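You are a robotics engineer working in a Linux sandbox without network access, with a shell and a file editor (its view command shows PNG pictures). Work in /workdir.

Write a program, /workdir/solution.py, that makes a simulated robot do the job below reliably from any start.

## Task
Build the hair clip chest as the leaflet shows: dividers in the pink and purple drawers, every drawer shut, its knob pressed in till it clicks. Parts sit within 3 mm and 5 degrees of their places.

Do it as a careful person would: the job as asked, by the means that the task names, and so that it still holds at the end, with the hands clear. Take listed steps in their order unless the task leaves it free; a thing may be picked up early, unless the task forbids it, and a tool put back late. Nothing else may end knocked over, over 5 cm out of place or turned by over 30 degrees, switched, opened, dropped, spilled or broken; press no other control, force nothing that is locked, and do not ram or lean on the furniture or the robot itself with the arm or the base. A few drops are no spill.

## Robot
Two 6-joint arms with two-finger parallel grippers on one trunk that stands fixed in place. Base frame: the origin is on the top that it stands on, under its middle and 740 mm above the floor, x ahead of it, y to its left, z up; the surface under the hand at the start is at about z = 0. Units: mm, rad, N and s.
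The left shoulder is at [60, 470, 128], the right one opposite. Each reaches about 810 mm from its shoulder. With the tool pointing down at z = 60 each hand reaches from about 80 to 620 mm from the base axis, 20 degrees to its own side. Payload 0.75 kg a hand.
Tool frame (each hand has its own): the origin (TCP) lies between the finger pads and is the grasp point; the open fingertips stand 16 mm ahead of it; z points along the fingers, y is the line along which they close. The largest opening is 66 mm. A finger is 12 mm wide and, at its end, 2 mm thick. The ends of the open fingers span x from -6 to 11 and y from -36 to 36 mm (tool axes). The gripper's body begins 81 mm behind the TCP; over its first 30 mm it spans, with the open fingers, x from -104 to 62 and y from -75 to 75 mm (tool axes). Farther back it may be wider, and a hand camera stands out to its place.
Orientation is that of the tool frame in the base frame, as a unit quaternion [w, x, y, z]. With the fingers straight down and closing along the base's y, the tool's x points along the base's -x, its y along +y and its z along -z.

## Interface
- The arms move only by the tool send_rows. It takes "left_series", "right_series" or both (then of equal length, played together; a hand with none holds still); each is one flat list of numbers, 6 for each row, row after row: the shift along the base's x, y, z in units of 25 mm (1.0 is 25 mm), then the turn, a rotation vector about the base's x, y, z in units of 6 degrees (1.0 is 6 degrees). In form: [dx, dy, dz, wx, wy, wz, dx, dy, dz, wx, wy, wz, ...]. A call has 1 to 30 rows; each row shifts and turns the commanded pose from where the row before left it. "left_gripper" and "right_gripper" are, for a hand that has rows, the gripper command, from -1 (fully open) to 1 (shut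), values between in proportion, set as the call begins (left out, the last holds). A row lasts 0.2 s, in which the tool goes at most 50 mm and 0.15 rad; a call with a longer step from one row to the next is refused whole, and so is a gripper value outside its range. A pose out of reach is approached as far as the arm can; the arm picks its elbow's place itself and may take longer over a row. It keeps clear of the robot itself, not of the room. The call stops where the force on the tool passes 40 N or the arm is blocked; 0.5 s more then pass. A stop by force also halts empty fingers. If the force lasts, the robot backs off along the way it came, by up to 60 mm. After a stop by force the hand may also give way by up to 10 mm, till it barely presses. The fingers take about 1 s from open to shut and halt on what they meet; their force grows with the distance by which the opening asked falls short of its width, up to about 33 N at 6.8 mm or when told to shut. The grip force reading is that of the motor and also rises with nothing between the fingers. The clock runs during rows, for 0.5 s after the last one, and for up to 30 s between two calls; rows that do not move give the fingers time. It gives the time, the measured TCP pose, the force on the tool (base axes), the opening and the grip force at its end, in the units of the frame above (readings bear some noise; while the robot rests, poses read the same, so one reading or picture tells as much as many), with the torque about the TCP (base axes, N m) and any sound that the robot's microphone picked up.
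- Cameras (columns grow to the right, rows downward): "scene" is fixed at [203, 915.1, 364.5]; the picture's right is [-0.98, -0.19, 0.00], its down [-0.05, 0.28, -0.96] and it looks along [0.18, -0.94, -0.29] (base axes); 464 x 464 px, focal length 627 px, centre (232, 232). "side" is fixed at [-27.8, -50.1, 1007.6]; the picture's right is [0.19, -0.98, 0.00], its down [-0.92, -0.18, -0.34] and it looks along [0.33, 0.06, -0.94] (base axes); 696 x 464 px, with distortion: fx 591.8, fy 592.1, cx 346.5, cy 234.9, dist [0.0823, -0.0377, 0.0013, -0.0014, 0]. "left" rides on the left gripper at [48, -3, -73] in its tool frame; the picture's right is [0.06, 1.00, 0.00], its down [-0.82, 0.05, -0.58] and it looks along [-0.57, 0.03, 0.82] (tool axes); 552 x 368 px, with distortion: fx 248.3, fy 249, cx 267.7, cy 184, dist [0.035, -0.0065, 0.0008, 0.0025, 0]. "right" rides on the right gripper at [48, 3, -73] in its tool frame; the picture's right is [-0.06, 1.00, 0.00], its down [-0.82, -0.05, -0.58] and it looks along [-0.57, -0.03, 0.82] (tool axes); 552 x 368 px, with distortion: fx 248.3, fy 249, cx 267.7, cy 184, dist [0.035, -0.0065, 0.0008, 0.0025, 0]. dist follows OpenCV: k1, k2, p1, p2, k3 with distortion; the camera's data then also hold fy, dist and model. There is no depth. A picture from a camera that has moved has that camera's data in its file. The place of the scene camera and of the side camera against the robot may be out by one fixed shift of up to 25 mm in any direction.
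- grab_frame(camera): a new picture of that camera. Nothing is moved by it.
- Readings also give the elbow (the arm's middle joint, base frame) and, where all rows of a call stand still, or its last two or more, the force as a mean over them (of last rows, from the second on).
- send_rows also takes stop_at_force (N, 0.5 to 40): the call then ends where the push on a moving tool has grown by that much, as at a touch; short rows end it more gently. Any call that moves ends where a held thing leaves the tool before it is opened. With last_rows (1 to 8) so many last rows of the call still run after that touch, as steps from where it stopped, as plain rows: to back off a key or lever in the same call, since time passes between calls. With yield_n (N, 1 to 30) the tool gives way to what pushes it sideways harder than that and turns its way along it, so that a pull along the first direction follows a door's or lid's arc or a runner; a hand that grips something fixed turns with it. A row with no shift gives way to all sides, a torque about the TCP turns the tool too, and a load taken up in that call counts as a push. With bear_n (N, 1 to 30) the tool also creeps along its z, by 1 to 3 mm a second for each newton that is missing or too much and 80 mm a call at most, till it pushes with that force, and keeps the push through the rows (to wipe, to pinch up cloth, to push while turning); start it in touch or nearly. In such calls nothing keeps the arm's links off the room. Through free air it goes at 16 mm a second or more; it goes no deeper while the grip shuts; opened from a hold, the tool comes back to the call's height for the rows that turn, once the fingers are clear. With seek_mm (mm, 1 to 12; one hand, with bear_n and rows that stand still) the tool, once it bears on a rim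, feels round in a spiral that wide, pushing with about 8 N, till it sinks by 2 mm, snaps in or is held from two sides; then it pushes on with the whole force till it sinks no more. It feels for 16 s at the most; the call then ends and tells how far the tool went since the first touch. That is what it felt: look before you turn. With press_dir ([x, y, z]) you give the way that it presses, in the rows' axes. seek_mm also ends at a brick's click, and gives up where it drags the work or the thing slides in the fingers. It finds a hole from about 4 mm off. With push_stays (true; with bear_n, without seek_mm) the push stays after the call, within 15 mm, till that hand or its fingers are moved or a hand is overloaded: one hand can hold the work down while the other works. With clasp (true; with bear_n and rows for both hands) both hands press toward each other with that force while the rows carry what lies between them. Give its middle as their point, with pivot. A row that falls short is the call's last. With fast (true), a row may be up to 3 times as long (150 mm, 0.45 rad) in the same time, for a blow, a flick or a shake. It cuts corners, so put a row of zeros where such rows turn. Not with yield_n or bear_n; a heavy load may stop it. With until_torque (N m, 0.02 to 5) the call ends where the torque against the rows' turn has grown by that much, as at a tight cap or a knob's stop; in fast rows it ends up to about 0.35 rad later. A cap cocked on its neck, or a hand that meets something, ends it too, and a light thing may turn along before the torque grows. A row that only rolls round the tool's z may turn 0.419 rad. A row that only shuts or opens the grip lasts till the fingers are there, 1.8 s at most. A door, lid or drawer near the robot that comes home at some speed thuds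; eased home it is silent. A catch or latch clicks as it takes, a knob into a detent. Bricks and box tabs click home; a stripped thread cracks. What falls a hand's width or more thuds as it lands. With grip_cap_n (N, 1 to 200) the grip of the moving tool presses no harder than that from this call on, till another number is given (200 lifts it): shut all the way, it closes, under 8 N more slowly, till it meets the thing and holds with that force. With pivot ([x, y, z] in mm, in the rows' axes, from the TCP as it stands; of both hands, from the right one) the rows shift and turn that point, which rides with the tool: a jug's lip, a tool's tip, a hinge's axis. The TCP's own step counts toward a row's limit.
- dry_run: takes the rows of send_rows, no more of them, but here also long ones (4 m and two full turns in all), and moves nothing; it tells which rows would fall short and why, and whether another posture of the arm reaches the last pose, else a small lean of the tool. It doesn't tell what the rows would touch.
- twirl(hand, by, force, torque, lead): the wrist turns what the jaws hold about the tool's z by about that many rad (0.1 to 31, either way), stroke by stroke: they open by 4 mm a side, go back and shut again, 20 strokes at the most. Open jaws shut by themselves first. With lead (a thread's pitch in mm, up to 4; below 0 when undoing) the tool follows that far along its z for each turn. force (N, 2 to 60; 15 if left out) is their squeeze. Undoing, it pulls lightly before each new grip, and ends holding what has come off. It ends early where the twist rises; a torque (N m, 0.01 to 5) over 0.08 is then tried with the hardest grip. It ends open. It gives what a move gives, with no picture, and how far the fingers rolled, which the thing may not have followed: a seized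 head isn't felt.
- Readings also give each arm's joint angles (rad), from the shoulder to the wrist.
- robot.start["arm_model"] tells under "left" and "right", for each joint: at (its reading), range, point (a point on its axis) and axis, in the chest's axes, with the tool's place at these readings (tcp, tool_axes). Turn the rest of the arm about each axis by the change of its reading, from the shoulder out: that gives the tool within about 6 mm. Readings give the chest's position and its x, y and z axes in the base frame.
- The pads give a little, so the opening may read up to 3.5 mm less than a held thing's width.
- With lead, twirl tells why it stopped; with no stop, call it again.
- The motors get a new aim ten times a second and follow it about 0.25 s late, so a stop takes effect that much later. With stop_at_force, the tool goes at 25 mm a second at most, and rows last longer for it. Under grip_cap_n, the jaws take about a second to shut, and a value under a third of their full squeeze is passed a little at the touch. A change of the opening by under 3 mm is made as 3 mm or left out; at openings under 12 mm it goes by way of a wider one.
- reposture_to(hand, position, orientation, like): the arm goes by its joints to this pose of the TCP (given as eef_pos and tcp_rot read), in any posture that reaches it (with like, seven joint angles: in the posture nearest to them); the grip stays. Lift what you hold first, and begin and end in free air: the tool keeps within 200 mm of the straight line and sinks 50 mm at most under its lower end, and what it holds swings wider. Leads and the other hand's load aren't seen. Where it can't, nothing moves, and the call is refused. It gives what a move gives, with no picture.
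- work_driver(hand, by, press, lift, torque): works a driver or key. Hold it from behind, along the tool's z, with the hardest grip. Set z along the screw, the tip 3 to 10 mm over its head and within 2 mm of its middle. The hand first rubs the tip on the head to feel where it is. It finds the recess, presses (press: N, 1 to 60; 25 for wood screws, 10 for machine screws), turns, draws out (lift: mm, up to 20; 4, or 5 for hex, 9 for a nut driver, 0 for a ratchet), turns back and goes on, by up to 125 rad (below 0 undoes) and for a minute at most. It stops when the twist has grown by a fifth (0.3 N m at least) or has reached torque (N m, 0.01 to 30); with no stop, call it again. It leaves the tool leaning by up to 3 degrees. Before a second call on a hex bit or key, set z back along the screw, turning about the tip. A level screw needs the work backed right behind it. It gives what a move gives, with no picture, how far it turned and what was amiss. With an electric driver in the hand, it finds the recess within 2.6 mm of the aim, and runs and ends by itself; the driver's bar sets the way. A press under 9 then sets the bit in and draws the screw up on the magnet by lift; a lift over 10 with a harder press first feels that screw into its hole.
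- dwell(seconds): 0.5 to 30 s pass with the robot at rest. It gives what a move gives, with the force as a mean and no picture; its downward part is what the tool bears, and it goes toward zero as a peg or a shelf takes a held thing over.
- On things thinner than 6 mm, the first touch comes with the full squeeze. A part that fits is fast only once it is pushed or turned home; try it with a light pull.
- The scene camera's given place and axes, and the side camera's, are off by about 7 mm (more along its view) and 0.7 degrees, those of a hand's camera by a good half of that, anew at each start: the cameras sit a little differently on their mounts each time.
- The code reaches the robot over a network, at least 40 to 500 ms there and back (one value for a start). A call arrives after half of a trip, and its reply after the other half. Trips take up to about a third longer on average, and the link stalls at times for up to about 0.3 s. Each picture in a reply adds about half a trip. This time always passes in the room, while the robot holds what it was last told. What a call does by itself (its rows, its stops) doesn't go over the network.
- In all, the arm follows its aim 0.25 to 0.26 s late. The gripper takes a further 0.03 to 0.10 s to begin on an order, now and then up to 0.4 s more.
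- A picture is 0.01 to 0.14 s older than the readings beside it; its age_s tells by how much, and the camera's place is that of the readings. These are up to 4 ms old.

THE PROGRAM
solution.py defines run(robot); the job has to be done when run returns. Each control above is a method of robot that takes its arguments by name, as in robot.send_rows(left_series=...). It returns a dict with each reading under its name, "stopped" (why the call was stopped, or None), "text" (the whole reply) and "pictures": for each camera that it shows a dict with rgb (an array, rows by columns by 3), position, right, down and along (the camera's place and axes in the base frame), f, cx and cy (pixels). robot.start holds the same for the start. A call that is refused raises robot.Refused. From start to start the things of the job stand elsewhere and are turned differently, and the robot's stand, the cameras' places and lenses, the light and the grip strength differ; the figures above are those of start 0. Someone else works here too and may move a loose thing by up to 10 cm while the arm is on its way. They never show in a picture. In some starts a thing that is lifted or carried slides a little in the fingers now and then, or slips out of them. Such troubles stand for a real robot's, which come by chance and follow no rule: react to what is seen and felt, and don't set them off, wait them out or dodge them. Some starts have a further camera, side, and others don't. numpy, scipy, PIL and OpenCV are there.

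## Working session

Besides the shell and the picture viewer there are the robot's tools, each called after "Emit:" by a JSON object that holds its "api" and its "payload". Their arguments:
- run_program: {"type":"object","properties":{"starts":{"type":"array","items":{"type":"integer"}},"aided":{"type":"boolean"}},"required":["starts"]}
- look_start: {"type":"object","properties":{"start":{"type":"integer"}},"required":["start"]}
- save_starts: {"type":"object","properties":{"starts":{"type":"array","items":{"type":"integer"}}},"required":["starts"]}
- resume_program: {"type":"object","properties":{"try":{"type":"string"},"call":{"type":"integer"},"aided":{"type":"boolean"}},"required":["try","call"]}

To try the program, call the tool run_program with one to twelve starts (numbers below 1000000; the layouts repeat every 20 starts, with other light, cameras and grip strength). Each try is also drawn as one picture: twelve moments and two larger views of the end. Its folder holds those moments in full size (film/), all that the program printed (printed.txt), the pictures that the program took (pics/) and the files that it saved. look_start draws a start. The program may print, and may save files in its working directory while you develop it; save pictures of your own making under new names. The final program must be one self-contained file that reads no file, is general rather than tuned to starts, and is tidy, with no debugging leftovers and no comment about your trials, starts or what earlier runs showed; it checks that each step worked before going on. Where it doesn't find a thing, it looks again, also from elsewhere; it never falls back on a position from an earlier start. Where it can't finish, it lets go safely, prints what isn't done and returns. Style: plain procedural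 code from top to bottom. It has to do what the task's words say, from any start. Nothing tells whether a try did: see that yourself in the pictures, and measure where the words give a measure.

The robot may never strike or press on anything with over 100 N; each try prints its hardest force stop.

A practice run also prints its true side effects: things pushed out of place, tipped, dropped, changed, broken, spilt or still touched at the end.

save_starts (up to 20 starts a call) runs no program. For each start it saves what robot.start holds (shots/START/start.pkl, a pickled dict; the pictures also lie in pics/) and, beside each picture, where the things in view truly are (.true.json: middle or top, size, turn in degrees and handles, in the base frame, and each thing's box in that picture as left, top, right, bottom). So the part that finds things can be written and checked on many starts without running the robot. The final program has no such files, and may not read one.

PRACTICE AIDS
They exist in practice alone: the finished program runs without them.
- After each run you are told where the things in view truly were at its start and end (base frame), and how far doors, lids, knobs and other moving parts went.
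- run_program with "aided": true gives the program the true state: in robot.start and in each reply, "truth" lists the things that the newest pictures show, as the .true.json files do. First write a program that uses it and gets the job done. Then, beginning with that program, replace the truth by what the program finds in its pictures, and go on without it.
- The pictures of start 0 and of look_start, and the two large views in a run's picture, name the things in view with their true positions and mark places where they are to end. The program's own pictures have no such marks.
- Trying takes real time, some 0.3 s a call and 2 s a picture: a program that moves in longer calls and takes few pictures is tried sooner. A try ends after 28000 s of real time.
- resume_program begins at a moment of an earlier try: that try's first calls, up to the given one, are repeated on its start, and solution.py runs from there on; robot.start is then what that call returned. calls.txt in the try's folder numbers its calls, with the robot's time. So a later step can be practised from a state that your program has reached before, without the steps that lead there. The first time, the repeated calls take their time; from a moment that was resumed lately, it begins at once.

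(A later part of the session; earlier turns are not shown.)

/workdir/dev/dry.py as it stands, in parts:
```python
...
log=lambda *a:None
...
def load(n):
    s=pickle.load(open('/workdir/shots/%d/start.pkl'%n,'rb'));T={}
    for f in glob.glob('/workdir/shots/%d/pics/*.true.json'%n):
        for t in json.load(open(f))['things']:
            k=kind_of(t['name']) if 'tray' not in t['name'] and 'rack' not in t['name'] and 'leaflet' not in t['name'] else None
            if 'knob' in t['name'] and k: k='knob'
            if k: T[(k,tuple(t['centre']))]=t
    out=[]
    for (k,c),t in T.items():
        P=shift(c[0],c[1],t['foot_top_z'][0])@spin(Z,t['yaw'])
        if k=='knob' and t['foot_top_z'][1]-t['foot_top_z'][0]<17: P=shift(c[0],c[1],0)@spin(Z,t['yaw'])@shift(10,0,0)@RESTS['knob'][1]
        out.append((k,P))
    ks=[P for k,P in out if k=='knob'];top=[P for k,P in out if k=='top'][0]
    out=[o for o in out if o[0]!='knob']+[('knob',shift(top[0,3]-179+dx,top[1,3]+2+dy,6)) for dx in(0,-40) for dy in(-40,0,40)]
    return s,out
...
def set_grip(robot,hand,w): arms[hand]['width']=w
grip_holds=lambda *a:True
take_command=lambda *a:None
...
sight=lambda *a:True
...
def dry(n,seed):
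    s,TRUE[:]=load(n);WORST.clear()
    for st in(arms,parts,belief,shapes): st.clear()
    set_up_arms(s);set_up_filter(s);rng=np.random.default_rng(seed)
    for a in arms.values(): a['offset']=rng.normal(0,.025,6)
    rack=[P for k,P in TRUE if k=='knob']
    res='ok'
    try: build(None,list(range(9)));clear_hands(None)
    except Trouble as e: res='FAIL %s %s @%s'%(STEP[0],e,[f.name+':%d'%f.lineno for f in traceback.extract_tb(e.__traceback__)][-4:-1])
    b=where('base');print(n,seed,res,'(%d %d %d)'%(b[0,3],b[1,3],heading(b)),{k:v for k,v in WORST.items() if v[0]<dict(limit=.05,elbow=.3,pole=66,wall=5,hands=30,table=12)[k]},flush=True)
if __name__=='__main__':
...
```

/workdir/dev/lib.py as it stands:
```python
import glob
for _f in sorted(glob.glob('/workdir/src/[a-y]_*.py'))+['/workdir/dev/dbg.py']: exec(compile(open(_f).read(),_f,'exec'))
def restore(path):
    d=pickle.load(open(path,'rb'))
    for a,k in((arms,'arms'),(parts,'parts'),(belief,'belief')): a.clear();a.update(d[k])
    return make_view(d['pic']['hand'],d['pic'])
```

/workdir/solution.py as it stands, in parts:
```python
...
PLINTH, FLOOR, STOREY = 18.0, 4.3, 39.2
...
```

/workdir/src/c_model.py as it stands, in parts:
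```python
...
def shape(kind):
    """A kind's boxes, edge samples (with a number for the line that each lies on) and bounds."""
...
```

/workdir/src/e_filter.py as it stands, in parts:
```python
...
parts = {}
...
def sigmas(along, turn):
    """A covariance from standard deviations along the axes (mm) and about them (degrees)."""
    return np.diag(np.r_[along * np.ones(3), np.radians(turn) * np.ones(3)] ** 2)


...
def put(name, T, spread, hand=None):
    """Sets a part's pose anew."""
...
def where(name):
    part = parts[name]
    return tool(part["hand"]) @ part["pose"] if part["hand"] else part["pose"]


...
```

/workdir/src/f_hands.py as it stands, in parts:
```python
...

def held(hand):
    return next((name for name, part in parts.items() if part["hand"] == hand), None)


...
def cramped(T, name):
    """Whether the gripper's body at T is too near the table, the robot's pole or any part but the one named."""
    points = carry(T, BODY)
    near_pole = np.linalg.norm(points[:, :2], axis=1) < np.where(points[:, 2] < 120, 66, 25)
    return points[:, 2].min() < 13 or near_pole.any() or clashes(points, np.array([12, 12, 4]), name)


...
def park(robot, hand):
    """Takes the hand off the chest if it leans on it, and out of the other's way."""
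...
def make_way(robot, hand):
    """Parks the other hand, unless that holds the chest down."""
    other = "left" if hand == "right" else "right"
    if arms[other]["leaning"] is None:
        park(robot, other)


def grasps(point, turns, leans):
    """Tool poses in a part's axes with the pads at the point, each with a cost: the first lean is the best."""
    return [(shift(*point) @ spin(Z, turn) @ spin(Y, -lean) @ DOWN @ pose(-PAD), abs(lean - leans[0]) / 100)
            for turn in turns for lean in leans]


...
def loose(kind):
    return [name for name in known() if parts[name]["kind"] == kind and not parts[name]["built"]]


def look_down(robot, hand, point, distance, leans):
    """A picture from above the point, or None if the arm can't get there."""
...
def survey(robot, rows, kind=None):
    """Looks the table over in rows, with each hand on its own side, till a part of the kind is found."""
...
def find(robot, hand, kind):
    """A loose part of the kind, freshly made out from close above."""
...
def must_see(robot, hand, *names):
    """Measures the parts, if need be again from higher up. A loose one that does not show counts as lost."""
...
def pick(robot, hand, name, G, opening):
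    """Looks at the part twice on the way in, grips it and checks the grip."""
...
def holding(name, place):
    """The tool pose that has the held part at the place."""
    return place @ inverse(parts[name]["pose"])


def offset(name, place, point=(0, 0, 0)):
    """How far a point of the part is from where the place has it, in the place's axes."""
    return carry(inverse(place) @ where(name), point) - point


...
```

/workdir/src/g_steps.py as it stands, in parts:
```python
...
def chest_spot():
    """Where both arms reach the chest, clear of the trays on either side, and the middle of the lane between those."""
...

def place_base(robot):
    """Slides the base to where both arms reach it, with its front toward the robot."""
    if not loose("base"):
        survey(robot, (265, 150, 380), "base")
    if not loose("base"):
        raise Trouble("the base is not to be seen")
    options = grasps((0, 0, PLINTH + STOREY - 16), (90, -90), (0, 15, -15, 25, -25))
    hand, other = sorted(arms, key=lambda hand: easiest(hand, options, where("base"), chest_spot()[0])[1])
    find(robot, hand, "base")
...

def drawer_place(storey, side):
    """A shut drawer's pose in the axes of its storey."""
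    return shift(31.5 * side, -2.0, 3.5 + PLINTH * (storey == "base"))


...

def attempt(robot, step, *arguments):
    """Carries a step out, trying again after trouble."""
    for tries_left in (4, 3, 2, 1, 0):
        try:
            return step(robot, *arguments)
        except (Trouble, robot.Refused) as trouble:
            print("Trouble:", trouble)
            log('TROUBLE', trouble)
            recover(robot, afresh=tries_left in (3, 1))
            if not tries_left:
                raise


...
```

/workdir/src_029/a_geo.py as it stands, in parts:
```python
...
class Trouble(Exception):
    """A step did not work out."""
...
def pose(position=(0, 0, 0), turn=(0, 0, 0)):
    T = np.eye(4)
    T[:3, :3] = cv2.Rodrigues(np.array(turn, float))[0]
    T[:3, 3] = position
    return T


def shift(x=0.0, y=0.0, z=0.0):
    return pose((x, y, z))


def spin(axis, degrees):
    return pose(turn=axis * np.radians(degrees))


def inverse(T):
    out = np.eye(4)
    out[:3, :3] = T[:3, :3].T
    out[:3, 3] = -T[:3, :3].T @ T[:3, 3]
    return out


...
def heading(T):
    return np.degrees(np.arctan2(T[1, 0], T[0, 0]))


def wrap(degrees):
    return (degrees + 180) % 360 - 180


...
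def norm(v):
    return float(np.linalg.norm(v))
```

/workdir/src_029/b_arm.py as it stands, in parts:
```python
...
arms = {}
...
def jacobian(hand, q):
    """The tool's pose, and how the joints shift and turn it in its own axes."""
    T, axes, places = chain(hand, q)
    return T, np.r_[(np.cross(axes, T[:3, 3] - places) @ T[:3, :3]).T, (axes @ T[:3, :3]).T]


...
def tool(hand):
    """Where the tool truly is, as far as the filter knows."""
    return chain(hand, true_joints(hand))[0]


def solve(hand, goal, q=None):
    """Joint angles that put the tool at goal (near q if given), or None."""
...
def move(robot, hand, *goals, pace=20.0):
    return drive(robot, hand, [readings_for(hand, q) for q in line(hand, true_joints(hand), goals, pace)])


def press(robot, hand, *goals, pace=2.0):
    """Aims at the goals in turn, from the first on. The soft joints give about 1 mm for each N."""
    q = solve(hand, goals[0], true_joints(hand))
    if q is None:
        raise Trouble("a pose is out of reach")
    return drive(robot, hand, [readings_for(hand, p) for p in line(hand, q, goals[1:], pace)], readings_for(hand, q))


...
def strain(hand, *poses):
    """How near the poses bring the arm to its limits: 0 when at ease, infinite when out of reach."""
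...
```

```bash
cd /workdir && python3 - <<'E'
p='src/g_steps.py';s=open(p).read()
a=s.index('def place_base(');b=s.index('def drawer_place(')
s=s[:a]+'''def base_route(hand, G, share):
    """The base's poses on the way to its spot. It makes a share of its turn in the lane, the way that the wrist can."""
    start, (spot, lane) = where("base"), chest_spot()
    ends = [solve(hand, T @ G) for T in (start, spot)]
    turn = 0.0
    if share == 1 and ends[0] is not None and ends[1] is not None:
        turn = np.degrees(ends[0][5] - ends[1][5]) * jacobian(hand, ends[0])[1][5, 5]
    turn = share * (turn + wrap(heading(spot) - heading(start) - turn))
    stops = [(lane, f) for f in (0, 1 / 3, 2 / 3, 1)] + [(spot[1, 3], 1)]
    return [start, shift(z=6) @ start] + [shift(spot[0, 3], y, start[2, 3] + 6) @ spin(Z, heading(start) + turn * f) for y, f in stops]


def plan_base():
    """The hand, the grasp and the share of the turn that take the base toward its spot with least strain."""
    plans = []
    for G, cost in grasps((0, 0, PLINTH + STOREY - 16), (90, -90), (0, 15, -15, 25, -25, 35, -35)):
        for hand in arms if not cramped(where("base") @ G, "base") else ():
            for share in (1, 0.5, 0):
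                route = base_route(hand, G, share)
                poses = [T @ G for T in route] + [route[0] @ G @ shift(z=-65), shift(z=70) @ route[-1] @ G]
                plans.append((cost + 3 * (1 - share) + strain(hand, *poses) / 3, hand, G, share))
    best = min(plans, key=lambda plan: plan[0], default=[np.inf])
    if best[0] == np.inf:
        raise Trouble("the base is out of reach")
    return best[1:]


def slide_base(robot, hand, G, share):
    """Takes the base by its middle wall and leads it just over the table."""
    make_way(robot, hand)
    pick(robot, hand, "base", G, 34)
    route = base_route(hand, inverse(parts["base"]["pose"]), share)
    table = route[0][2, 3]
    try:
        press(robot, hand, *[holding("base", T) for T in route], pace=12)
        beyond = pose(np.clip(route[-1][:3, 3] - where("base")[:3, 3], -15, 15) * (X + Y)) @ route[-1]
        press(robot, hand, holding("base", route[-1]), holding("base", beyond), pace=5)
        press(robot, hand, holding("base", beyond), shift(z=table - where("base")[2, 3]) @ tool(hand), pace=5)
        log('  base', offset("base", route[-1]), share, hand)
    finally:
        put("base", shift(*where("base")[:2, 3], table) @ spin(Z, heading(where("base"))),
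            sigmas(np.array([3, 3, 1]), np.array([0.3, 0.3, 2])))
        set_grip(robot, hand, 40)
        move(robot, hand, shift(z=70) @ tool(hand))
    set_grip(robot, hand, 66)
    must_see(robot, hand, "base")


def place_base(robot):
    """Brings the base to where both arms reach it, with its front toward the robot."""
    if not loose("base"):
        survey(robot, (265, 150, 380), "base")
    if not loose("base"):
        raise Trouble("the base is not to be seen")
    hand = plan_base()[0]
    find(robot, hand, "base")
    view = look_down(robot, other_hand(hand), where("base")[:3, 3] - 40 * X, 230, (0, 15, 30, 45))
    if view:
        sight(view, "base")
    for _ in range(3):
        spot = chest_spot()[0]
        slide_base(robot, *plan_base())
        log('  base end', offset("base", spot), where("base")[:3, 3], heading(where("base")))
        if norm(offset("base", spot)) < 14 and abs(wrap(heading(where("base")) - heading(spot))) < 8:
            break
    else:
        raise Trouble("the base does not follow")
    parts["base"]["built"] = True
    # The plinth tells the base from a tier, but its edges are too soft for fine work.
    edges = shape("base")["edges"]
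    shape("base")["edges"] = edges[edges[:, 2] > PLINTH + 0.1]


'''+s[b:]
open(p,'w').write(s)
p='src/f_hands.py';s=open(p).read()
s=s.replace('''    other = "left" if hand == "right" else "right"
    if arms[other]["leaning"] is None:
        park(robot, other)
''','''    if arms[other_hand(hand)]["leaning"] is None:
        park(robot, other_hand(hand))
''')
s=s.replace('''def held(hand):''','''def other_hand(hand):
    return "left" if hand == "right" else "right"


def held(hand):''')
open(p,'w').write(s)
p='dev/dry.py';s=open(p).read()
s=s.replace("grip_holds=lambda","gap_under=lambda *a:0\ngrip_holds=lambda").replace("for dx in(0,-40)","for dx in(0,40)")
s=s.replace("'(%d %d %d)'%(b[0,3],b[1,3],heading(b)),","'(%d %d %d)'%(b[0,3],b[1,3],heading(b)),PLANS,").replace("WORST.clear()","WORST.clear();PLANS.clear()")
s=s.replace("def attempt(","PLANS=[];_sb=slide_base\ndef slide_base(r,h,G,sh): PLANS.append((h[0],sh));_sb(r,h,G,sh)\ndef attempt(")
open(p,'w').write(s)
E
cat > dev/dry.sh <<'E'
cd /workdir; export OMP_NUM_THREADS=1 OPENBLAS_NUM_THREADS=1
(python3 dev/dry.py "range(10)" "$1" > v/d1.txt &  python3 dev/dry.py "range(10,20)" "$1" > v/d2.txt; wait); cat v/d1.txt v/d2.txt | cut -c1-230
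E
time bash dev/dry.sh "[0,1]"
```

```text
0 0 FAIL put_knob['purple 1', 'base'] knob 1 does not click @['build:404', 'attempt:54', 'put_knob:339'] (346 0 -90) [('r', 1)] {'table': (2.23, "put_knob['purple 1', 'base']")}
0 20 FAIL put_knob['purple 1', 'base'] knob 1 does not click @['build:404', 'attempt:54', 'put_knob:339'] (346 0 -90) [('r', 1)] {'table': (2.23, "put_knob['purple 1', 'base']")}
1 1 FAIL put_knob['purple 1', 'base'] knob 1 does not click @['build:404', 'attempt:54', 'put_knob:339'] (346 2 -89) [('l', 1)] {'table': (2.23, "put_knob['purple 1', 'base']")}
1 21 FAIL put_knob['purple 1', 'base'] knob 1 does not click @['build:404', 'attempt:54', 'put_knob:339'] (346 2 -90) [('l', 1)] {'table': (2.23, "put_knob['purple 1', 'base']")}
2 2 FAIL put_knob['purple 1', 'base'] knob 1 does not click @['build:404', 'attempt:54', 'put_knob:339'] (346 0 -90) [('l', 1)] {'table': (2.23, "put_knob['purple 1', 'base']")}
2 22 FAIL put_knob['purple 1', 'base'] knob 1 does not click @['build:404', 'attempt:54', 'put_knob:339'] (346 0 -90) [('l', 1)] {'table': (2.23, "put_knob['purple 1', 'base']")}
3 3 FAIL put_knob['purple 1', 'base'] knob 1 does not click @['build:404', 'attempt:54', 'put_knob:339'] (346 2 -90) [('l', 1)] {'table': (2.23, "put_knob['purple 1', 'base']")}
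3 23 FAIL put_knob['purple 1', 'base'] knob 1 does not click @['build:404', 'attempt:54', 'put_knob:339'] (346 2 -90) [('l', 1)] {'table': (2.23, "put_knob['purple 1', 'base']")}
4 4 FAIL put_knob['purple 1', 'base'] knob 1 does not click @['build:404', 'attempt:54', 'put_knob:339'] (346 0 -90) [('l', 1)] {'wall': (0.3, "put_drawer['pink', 'tier 2', -1]"), 'table': (2.23, "put_knob['purple 1', 'base']")}
4 24 FAIL put_knob['purple 1', 'base'] knob 1 does not click @['build:404', 'attempt:54', 'put_knob:339'] (346 0 -89) [('l', 1)] {'table': (2.23, "put_knob['purple 1', 'base']")}
5 5 FAIL put_knob['purple 1', 'base'] knob 1 does not click @['build:404', 'attempt:54', 'put_knob:339'] (346 0 -89) [('l', 1)] {'table': (2.23, "put_knob['purple 1', 'base']")}
5 25 FAIL put_knob['purple 1', 'base'] knob 1 does not click @['build:404', 'attempt:54', 'put_knob:339'] (346 0 -89) [('l', 1)] {'table': (2.23, "put_knob['purple 1', 'base']")}
6 6 FAIL put_knob['purple 1', 'base'] knob 1 does not click @['build:404', 'attempt:54', 'put_knob:339'] (346 0 -89) [('l', 1)] {'table': (2.23, "put_knob['purple 1', 'base']")}
6 26 FAIL put_knob['purple 1', 'base'] knob 1 does not click @['build:404', 'attempt:54', 'put_knob:339'] (346 0 -89) [('l', 1)] {'table': (2.23, "put_knob['purple 1', 'base']")}
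7 7 FAIL put_knob['purple 1', 'base'] knob 1 does not click @['build:404', 'attempt:54', 'put_knob:339'] (346 0 -89) [('l', 1)] {'table': (2.23, "put_knob['purple 1', 'base']")}
7 27 FAIL put_knob['purple 1', 'base'] knob 1 does not click @['build:404', 'attempt:54', 'put_knob:339'] (346 0 -89) [('l', 1)] {'table': (2.23, "put_knob['purple 1', 'base']")}
8 8 FAIL put_knob['purple 1', 'base'] knob 1 does not click @['build:404', 'attempt:54', 'put_knob:339'] (346 0 -89) [('l', 1)] {'table': (2.23, "put_knob['purple 1', 'base']")}
8 28 FAIL put_knob['purple 1', 'base'] knob 1 does not click @['build:404', 'attempt:54', 'put_knob:339'] (346 0 -89) [('l', 1)] {'table': (2.23, "put_knob['purple 1', 'base']")}
9 9 FAIL put_knob['purple 1', 'base'] knob 1 does not click @['build:404', 'attempt:54', 'put_knob:339'] (346 0 -90) [('l', 1)] {'wall': (-4.65, "put_drawer['pink', 'tier 2', -1]"), 'table': (2.23, "put_knob['purple 1', 'base']")}
9 29 FAIL put_knob['purple 1', 'base'] knob 1 does not click @['build:404', 'attempt:54', 'put_knob:339'] (346 0 -89) [('l', 1)] {'wall': (-2.88, "put_drawer['pink', 'tier 2', -1]"), 'table': (2.23, "put_knob['purple 1', 'base']")
10 10 FAIL put_knob['purple 1', 'base'] knob 1 does not click @['build:404', 'attempt:54', 'put_knob:339'] (329 -72 -110) [('r', 1)] {'table': (2.23, "put_knob['purple 1', 'base']")}
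10 30 FAIL put_knob['purple 1', 'base'] knob 1 does not click @['build:404', 'attempt:54', 'put_knob:339'] (329 -72 -110) [('r', 1)] {'table': (2.23, "put_knob['purple 1', 'base']")}
11 11 FAIL put_knob['purple 1', 'base'] knob 4 does not click @['build:404', 'attempt:54', 'put_knob:339'] (346 0 -90) [('l', 1)] {'wall': (-14.58, "put_drawer['pink', 'tier 2', -1]"), 'table': (2.23, "put_knob['purple 1', 'base']
11 31 FAIL put_knob['purple 1', 'base'] knob 4 does not click @['build:404', 'attempt:54', 'put_knob:339'] (346 0 -89) [('l', 1)] {'wall': (-16.39, "put_drawer['pink', 'tier 2', -1]"), 'table': (2.23, "put_knob['purple 1', 'base']
12 12 FAIL put_knob['purple 1', 'base'] knob 1 does not click @['build:404', 'attempt:54', 'put_knob:339'] (346 0 -90) [('l', 1)] {'table': (2.23, "put_knob['purple 1', 'base']")}
12 32 FAIL put_knob['purple 1', 'base'] knob 1 does not click @['build:404', 'attempt:54', 'put_knob:339'] (346 0 -90) [('l', 1)] {'wall': (0.49, "put_drawer['pink', 'tier 2', -1]"), 'table': (2.23, "put_knob['purple 1', 'base']")
13 13 FAIL put_knob['purple 1', 'base'] knob 1 does not click @['build:404', 'attempt:54', 'put_knob:339'] (346 0 -90) [('l', 1)] {'wall': (3.61, "put_drawer['pink', 'tier 2', -1]"), 'table': (2.23, "put_knob['purple 1', 'base']")
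13 33 FAIL put_knob['purple 1', 'base'] knob 1 does not click @['build:404', 'attempt:54', 'put_knob:339'] (346 0 -89) [('l', 1)] {'wall': (-1.18, "put_drawer['pink', 'tier 2', -1]"), 'table': (2.23, "put_knob['purple 1', 'base']"
14 14 FAIL put_knob['purple 1', 'base'] knob 1 does not click @['build:404', 'attempt:54', 'put_knob:339'] (340 -23 -96) [('l', 1)] {'table': (2.23, "put_knob['purple 1', 'base']")}
14 34 FAIL put_knob['purple 1', 'base'] knob 1 does not click @['build:404', 'attempt:54', 'put_knob:339'] (340 -23 -96) [('l', 1)] {'table': (2.23, "put_knob['purple 1', 'base']")}
15 15 FAIL put_knob['purple 1', 'base'] knob 1 does not click @['build:404', 'attempt:54', 'put_knob:339'] (346 0 -90) [('l', 1)] {'table': (2.23, "put_knob['purple 1', 'base']")}
15 35 FAIL put_knob['purple 1', 'base'] knob 1 does not click @['build:404', 'attempt:54', 'put_knob:339'] (346 0 -90) [('r', 1)] {'table': (2.23, "put_knob['purple 1', 'base']")}
16 16 FAIL put_knob['purple 1', 'base'] knob 1 does not click @['build:404', 'attempt:54', 'put_knob:339'] (346 0 -90) [('l', 1)] {'table': (2.23, "put_knob['purple 1', 'base']")}
16 36 FAIL put_knob['purple 1', 'base'] knob 1 does not click @['build:404', 'attempt:54', 'put_knob:339'] (346 0 -90) [('l', 1)] {'table': (2.23, "put_knob['purple 1', 'base']")}
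17 17 FAIL put_knob['purple 1', 'base'] knob 1 does not click @['build:404', 'attempt:54', 'put_knob:339'] (329 -72 -110) [('r', 1)] {'table': (2.23, "put_knob['purple 1', 'base']")}
17 37 FAIL put_knob['purple 1', 'base'] knob 1 does not click @['build:404', 'attempt:54', 'put_knob:339'] (329 -72 -110) [('r', 1)] {'table': (2.23, "put_knob['purple 1', 'base']")}
18 18 FAIL put_knob['purple 1', 'base'] knob 1 does not click @['build:404', 'attempt:54', 'put_knob:339'] (346 0 -90) [('l', 1)] {'wall': (-1.55, "put_drawer['pink', 'tier 2', -1]"), 'table': (2.23, "put_knob['purple 1', 'base']"
18 38 FAIL put_knob['purple 1', 'base'] knob 1 does not click @['build:404', 'attempt:54', 'put_knob:339'] (346 0 -90) [('l', 1)] {'wall': (-4.13, "put_drawer['pink', 'tier 2', -1]"), 'table': (2.23, "put_knob['purple 1', 'base']"
19 19 FAIL put_knob['purple 1', 'base'] knob 1 does not click @['build:404', 'attempt:54', 'put_knob:339'] (346 0 -90) [('l', 1)] {'table': (2.23, "put_knob['purple 1', 'base']")}
19 39 FAIL put_knob['purple 1', 'base'] knob 1 does not click @['build:404', 'attempt:54', 'put_knob:339'] (346 0 -89) [('l', 1)] {'wall': (2.73, "put_drawer['pink', 'tier 2', -1]"), 'table': (2.23, "put_knob['purple 1', 'base']")
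real	3m10.076s
user	6m13.928s
sys	0m1.501s
```

```bash
cd /workdir && wc -l src/* && cat src/a_geo.py src/b_arm.py
```

```text
   83 src/a_geo.py
  267 src/b_arm.py
   99 src/c_model.py
  285 src/d_vis.py
  332 src/e_filter.py
  310 src/f_hands.py
  432 src/g_steps.py
 1808 total
"""Builds the hair clip chest in the order of its leaflet.

Every part has a model of its edges. The hand cameras fit these models, and one Kalman filter
keeps the parts' poses together with the errors of the arms' joints and the cameras' mounts.
Units are mm, rad and N unless a name says degrees; poses are 4 x 4 matrices.
"""
import cv2
import numpy as np
from scipy.spatial.transform import Rotation

X, Y, Z = np.eye(3)
DOWN = np.diag([-1.0, 1.0, -1.0, 1.0])
PAD = np.array([3.0, 0.0, 12.0])


class Trouble(Exception):
    """A step did not work out."""


# ---------------------------------------------------------------- geometry

def pose(position=(0, 0, 0), turn=(0, 0, 0)):
    T = np.eye(4)
    T[:3, :3] = cv2.Rodrigues(np.array(turn, float))[0]
    T[:3, 3] = position
    return T


def shift(x=0.0, y=0.0, z=0.0):
    return pose((x, y, z))


def spin(axis, degrees):
    return pose(turn=axis * np.radians(degrees))


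def inverse(T):
    out = np.eye(4)
    out[:3, :3] = T[:3, :3].T
    out[:3, 3] = -T[:3, :3].T @ T[:3, 3]
    return out


def carry(T, points):
    return np.asarray(points, float) @ T[:3, :3].T + T[:3, 3]


def turn_of(T):
    return Rotation.from_matrix(T[:3, :3]).as_rotvec()


def nudge(T, step):
    """T after a small shift and turn in its own axes."""
    return T @ pose(step[:3], step[3:])


def step_to(A, B):
    """The shift and turn, in A's axes, that take A to B."""
    D = inverse(A) @ B
    return np.r_[D[:3, 3], turn_of(D)]


def adjoint(T):
    A = np.zeros((6, 6))
    A[:3, :3] = A[3:, 3:] = T[:3, :3]
    A[:3, 3:] = np.cross(T[:3, 3], T[:3, :3].T).T
    return A


def heading(T):
    return np.degrees(np.arctan2(T[1, 0], T[0, 0]))


def wrap(degrees):
    return (degrees + 180) % 360 - 180


def unit(v):
    return v / (np.linalg.norm(v, axis=-1, keepdims=True) + 1e-12)


def norm(v):
    return float(np.linalg.norm(v))


# ---------------------------------------------------------------- arms

JOINTS = [0, 1, 3, 4, 5, 6]
STIFFNESS = np.array([230.0, 280.0, 270.0, 48.0, 80.0, 10.0])
LOCAL_ERROR = 0.0013
arms = {}
sounds = []


def chain(hand, q):
    """The tool's pose, and the joints' axes and places, at the joint angles q."""
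    arm = arms[hand]
    T = shift(z=arm["trunk"])
    axes, places = np.zeros((6, 3)), np.zeros((6, 3))
    for j in range(6):
        axes[j] = T[:3, :3] @ arm["axes"][j]
        places[j] = carry(T, arm["places"][j])
        joint = pose(turn=arm["axes"][j] * (q[j] - arm["home"][j]))
        joint[:3, 3] = arm["places"][j] - joint[:3, :3] @ arm["places"][j]
        T = T @ joint
    return T @ arm["tool"], axes, places


def jacobian(hand, q):
    """The tool's pose, and how the joints shift and turn it in its own axes."""
    T, axes, places = chain(hand, q)
    return T, np.r_[(np.cross(axes, T[:3, 3] - places) @ T[:3, :3]).T, (axes @ T[:3, :3]).T]


def weight_torque(hand, q):
    """Roughly what the arm's own weight puts on each joint, in N m."""
    T, axes, p = chain(hand, q)
    masses = [(1, 0.79, (p[1] + 2 * p[2]) / 3), (2, 0.32, (p[2] + p[3]) / 2), (3, 0.41, (p[3] + p[4]) / 2),
              (4, 0.12, (p[4] + p[5]) / 2), (5, 0.7, carry(T, (-10, 0, -110)))]
    torque = np.zeros(6)
    for link, mass, middle in masses:
        torque[:link + 1] += mass * 0.00981 * (np.cross(middle - p, -Z) * axes).sum(1)[:link + 1]
    return torque


def local_share(hand, q):
    """How much of the joint error found at the last look still holds at q."""
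    return 0.93 * np.exp(-norm(q - arms[hand]["looked"]) / 0.6)


def joint_error(hand, q):
    arm = arms[hand]
    return arm["offset"] + arm["flex"] * weight_torque(hand, q) + arm["local"] * local_share(hand, q)


def true_joints(hand):
    return arms[hand]["q"] + joint_error(hand, arms[hand]["q"])


def tool(hand):
    """Where the tool truly is, as far as the filter knows."""
    return chain(hand, true_joints(hand))[0]


def solve(hand, goal, q=None):
    """Joint angles that put the tool at goal (near q if given), or None."""
    if q is None:
        reach = carry(goal, (0, 0, -200)) - arms[hand]["places"][0]
        sign = arms[hand]["axes"][0][2]
        q = np.array([np.arctan2(reach[1], reach[0]) * sign, 0.1, 1.5, 0.0, 1.4, 0.0])
        across = inverse(chain(hand, q)[0]) @ goal
        roll = np.arctan2(across[1, 0] - across[0, 1], across[0, 0] + across[1, 1])
        q[5] = roll * jacobian(hand, q)[1][5, 5]
    q = q.copy()
    for _ in range(40):
        T, J = jacobian(hand, q)
        step = np.linalg.lstsq(J, step_to(T, goal), rcond=1e-7)[0]
        q += step / max(1.0, np.abs(step).max() / 0.3)
        if np.abs(step).max() < 1e-5:
            q[5] = (q[5] + np.pi) % (2 * np.pi) - np.pi
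            return q if norm(step_to(T, goal)) < 0.1 else None
    return None


def read_pose(reply, hand):
    w, x, y, z = reply[hand + "_tcp_rot"]
    return pose(reply[hand + "_eef_pos"], Rotation.from_quat([x, y, z, w]).as_rotvec())


def take_readings(reply):
    """Joins the coarse joint readings and the finer pose reading of each arm."""
    for hand, arm in arms.items():
        q = np.array(reply[hand + "_joint angles"])[JOINTS]
        T, J = jacobian(hand, q)
        weight = 1 / np.array([0.13] * 3 + [0.0008] * 3)
        A = np.r_[J * weight[:, None], np.eye(6) / 0.0006]
        b = np.r_[step_to(T, read_pose(reply, hand)) * weight, np.zeros(6)]
        arm["q"] = q + np.linalg.lstsq(A, b, rcond=None)[0]
        arm["width"] = reply[hand + "_width"]
    sounds.extend(line for line in reply["text"].split("\n") if line.startswith("heard"))


def set_up_arms(start):
    for hand in ("left", "right"):
        model = start["arm_model"][hand]
        tip = pose(model["tcp"], turn_of(np.array(model["tool_axes"]).T))
        arms[hand] = dict(axes=unit(np.array(model["axis"])[JOINTS]), places=np.array(model["point"])[JOINTS],
                          home=np.array(model["at"])[JOINTS], limits=np.array(model["range"])[JOINTS],
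                          tool=tip, trunk=round(start["chest position"][2]), offset=np.zeros(6), flex=np.zeros(6),
                          local=np.zeros(6), looked=np.zeros(6), trim=np.zeros(6), way_out=[], leaning=None)
    take_readings(start)


def friction(hand, q):
    """The middle and the half width of the lead that the command needs to move each joint."""
    load = weight_torque(hand, q)[1]
    middle = np.array([0, -0.002 - 0.003 * load, -0.0055, 0, -0.001, 0]) + arms[hand]["trim"]
    return middle, np.array([0.0025, 0.0085 + 0.0015 * abs(load), 0.0075, 0.0025, 0.004, 0.0025])


def send_rows(robot, hand, series, **options):
    """One call. A stop or a row that falls short leaves the command in doubt, and is trouble."""
    reply = robot.send_rows(**{hand + "_series": series}, **options)
    take_readings(reply)
    if reply["stopped"] or "out of reach" in reply["text"]:
        arms[hand]["command"] = chain(hand, arms[hand]["q"])[0]
        raise Trouble(reply["stopped"] or "the arm fell short")
    return reply


def send(robot, hand, commands):
    """Sends joint commands as rows of tool steps. Returns the last reply."""
    arm = arms[hand]
    rows, last = [], arm["command"]
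    for q in commands:
        T = chain(hand, q)[0]
        row = np.r_[(T[:3, 3] - last[:3, 3]) / 25, np.degrees(turn_of(T @ inverse(last))) / 6]
        pieces = int(max(norm(row[:3]) / 1.9, norm(row[3:]) / 1.35)) + 1
        rows += [row / pieces] * pieces
        last = T
    arm["command"] = last
    for first in range(0, len(rows), 30):
        series = [float(v) for v in np.ravel(rows[first:first + 30])]
        reply = send_rows(robot, hand, series)
    return reply


def drive(robot, hand, path, origin=None):
    """Follows a path of joint readings, leading each joint by its friction, and relaxes at the end.

    In free air, what is missed at the end trims the next command. A path from a given origin may touch things.
    """
    arm = arms[hand]
    commands, last = [], arm["q"] if origin is None else origin
    for q in path:
        middle, half = friction(hand, q)
        sense = np.sign(q - last) * (np.abs(q - last) > 2e-4)
        last = np.where(sense != 0, q, last)
        commands.append(q + middle + sense * half)
    reply = send(robot, hand, commands + [commands[-1]] * 2 + [path[-1] + middle])
    if origin is None:
        arm["trim"] += 0.6 * np.clip(path[-1] - arm["q"], -0.01, 0.01) * (sense != 0)
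    return reply


def inch(robot, hand, miss):
    """Makes up a small miss (tool axes) with waist, elbow and wrist. The command only shifts, which it does exactly."""
    arm = arms[hand]
    q, J = arm["q"], jacobian(hand, arm["q"])[1]
    moved, idle = [0, 2, 4], [1, 3, 5]
    step = np.zeros(6)
    step[moved] = np.linalg.solve(J[:3, moved].T @ J[:3, moved] + 900 * np.eye(3), J[:3, moved].T @ miss)
    sense = np.sign(step) * (np.abs(step) * np.linalg.norm(J[:3], axis=0) > 0.15)
    middle, half = friction(hand, q)
    now = solve(hand, arm["command"], q)
    commands = []
    for lead in (sense * half, sense * half, 0):
        change = q + step + middle + lead - now
        change[idle] = -np.linalg.solve(J[3:, idle].T @ J[3:, idle] + 0.01 * np.eye(3), J[3:, idle].T @ J[3:, moved] @ change[moved])
        commands.append(now + change)
    send(robot, hand, commands)
    arm["trim"] += 0.8 * np.clip(q + step - arm["q"], -0.006, 0.006) * (sense != 0)


def readings_for(hand, q):
    """What the joints read when they truly stand at q."""
    return q - joint_error(hand, q - arms[hand]["offset"])


def line(hand, q, goals, pace):
    """True joint angles along straight lines from q through the goals, at most pace mm apart."""
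    path = []
    for goal in goals:
        T = chain(hand, q)[0]
        turn = step_to(T, goal)[3:]
        count = int(max(norm(goal[:3, 3] - T[:3, 3]), norm(turn) * 250) / pace) + 1
        for f in np.arange(1, count + 1) / count:
            between = T @ pose(turn=turn * f)
            between[:3, 3] += (goal[:3, 3] - T[:3, 3]) * f
            q = solve(hand, between, q)
            if q is None:
                raise Trouble("a pose on the way is out of reach")
            path.append(q)
    return path


def move(robot, hand, *goals, pace=20.0):
    return drive(robot, hand, [readings_for(hand, q) for q in line(hand, true_joints(hand), goals, pace)])


def press(robot, hand, *goals, pace=2.0):
    """Aims at the goals in turn, from the first on. The soft joints give about 1 mm for each N."""
    q = solve(hand, goals[0], true_joints(hand))
    if q is None:
        raise Trouble("a pose is out of reach")
    return drive(robot, hand, [readings_for(hand, p) for p in line(hand, q, goals[1:], pace)], readings_for(hand, q))


def bear(robot, hand, q, start, end):
    """With the tool resting on something at the readings q, changes its push (N, base axes) from start to end."""
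    T, J = jacobian(hand, q)
    middle, half = friction(hand, q)
    forces = np.linspace(start, end, int(norm(end - start) / 2.5) + 2)[1:]
    leads = np.r_[forces, forces[-1:]] @ T[:3, :3] @ J[:3] / 1000 / STIFFNESS
    return send(robot, hand, q + middle + leads + np.clip(leads / 2, -half, half))


def strain(hand, *poses):
    """How near the poses bring the arm to its limits: 0 when at ease, infinite when out of reach."""
    total, limits = 0.0, arms[hand]["limits"]
    for T in poses:
        q = solve(hand, T)
        if q is None:
            return np.inf
        reading, elbow = readings_for(hand, q), chain(hand, q)[2][2]
        room = np.r_[reading - limits[:, 0], limits[:, 1] - reading, reading[2] - 0.45, reading[4] - 0.1, (elbow[1] + 505) / 100]
        if room.min() < 0.08:
            return np.inf
        total += (np.maximum(0, 1 - room / 0.45) ** 2).sum()
    return total


def settle(robot, hand, goal, within=0.5, point=(0, 0, 0)):
    """Brings a point of the tool to where the goal has it."""
    for _ in range(5):
        miss = carry(inverse(tool(hand)) @ goal, point) - point
        log('    settle', miss)
        if norm(miss) < within:
            break
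        if norm(miss) > 2.5 or norm(step_to(tool(hand), goal)[3:]) > 0.012:
            move(robot, hand, goal)
        else:
            inch(robot, hand, miss)


def set_grip(robot, hand, width):
    """Asks for an opening in mm, 0 for the full squeeze, and waits for the fingers."""
    if abs(arms[hand]["width"] - width) > 2:
        rows = 1 + int(abs(arms[hand]["width"] - width) / 16)
        send_rows(robot, hand, [0.0] * 6 * rows, **{hand + "_gripper": 1 - width / 33})


def take_command(robot, hand):
    """Gives the arm its present pose outright, so that its command is known from then on."""
    q = arms[hand]["q"]
    T = chain(hand, q + friction(hand, q)[0])[0]
    x, y, z, w = Rotation.from_matrix(T[:3, :3]).as_quat()
    take_readings(robot.reposture_to(hand=hand, position=T[:3, 3].tolist(), orientation=[w, x, y, z],
                                     like=np.insert(q, 2, 0.0).tolist()))
    arms[hand]["command"] = T
```

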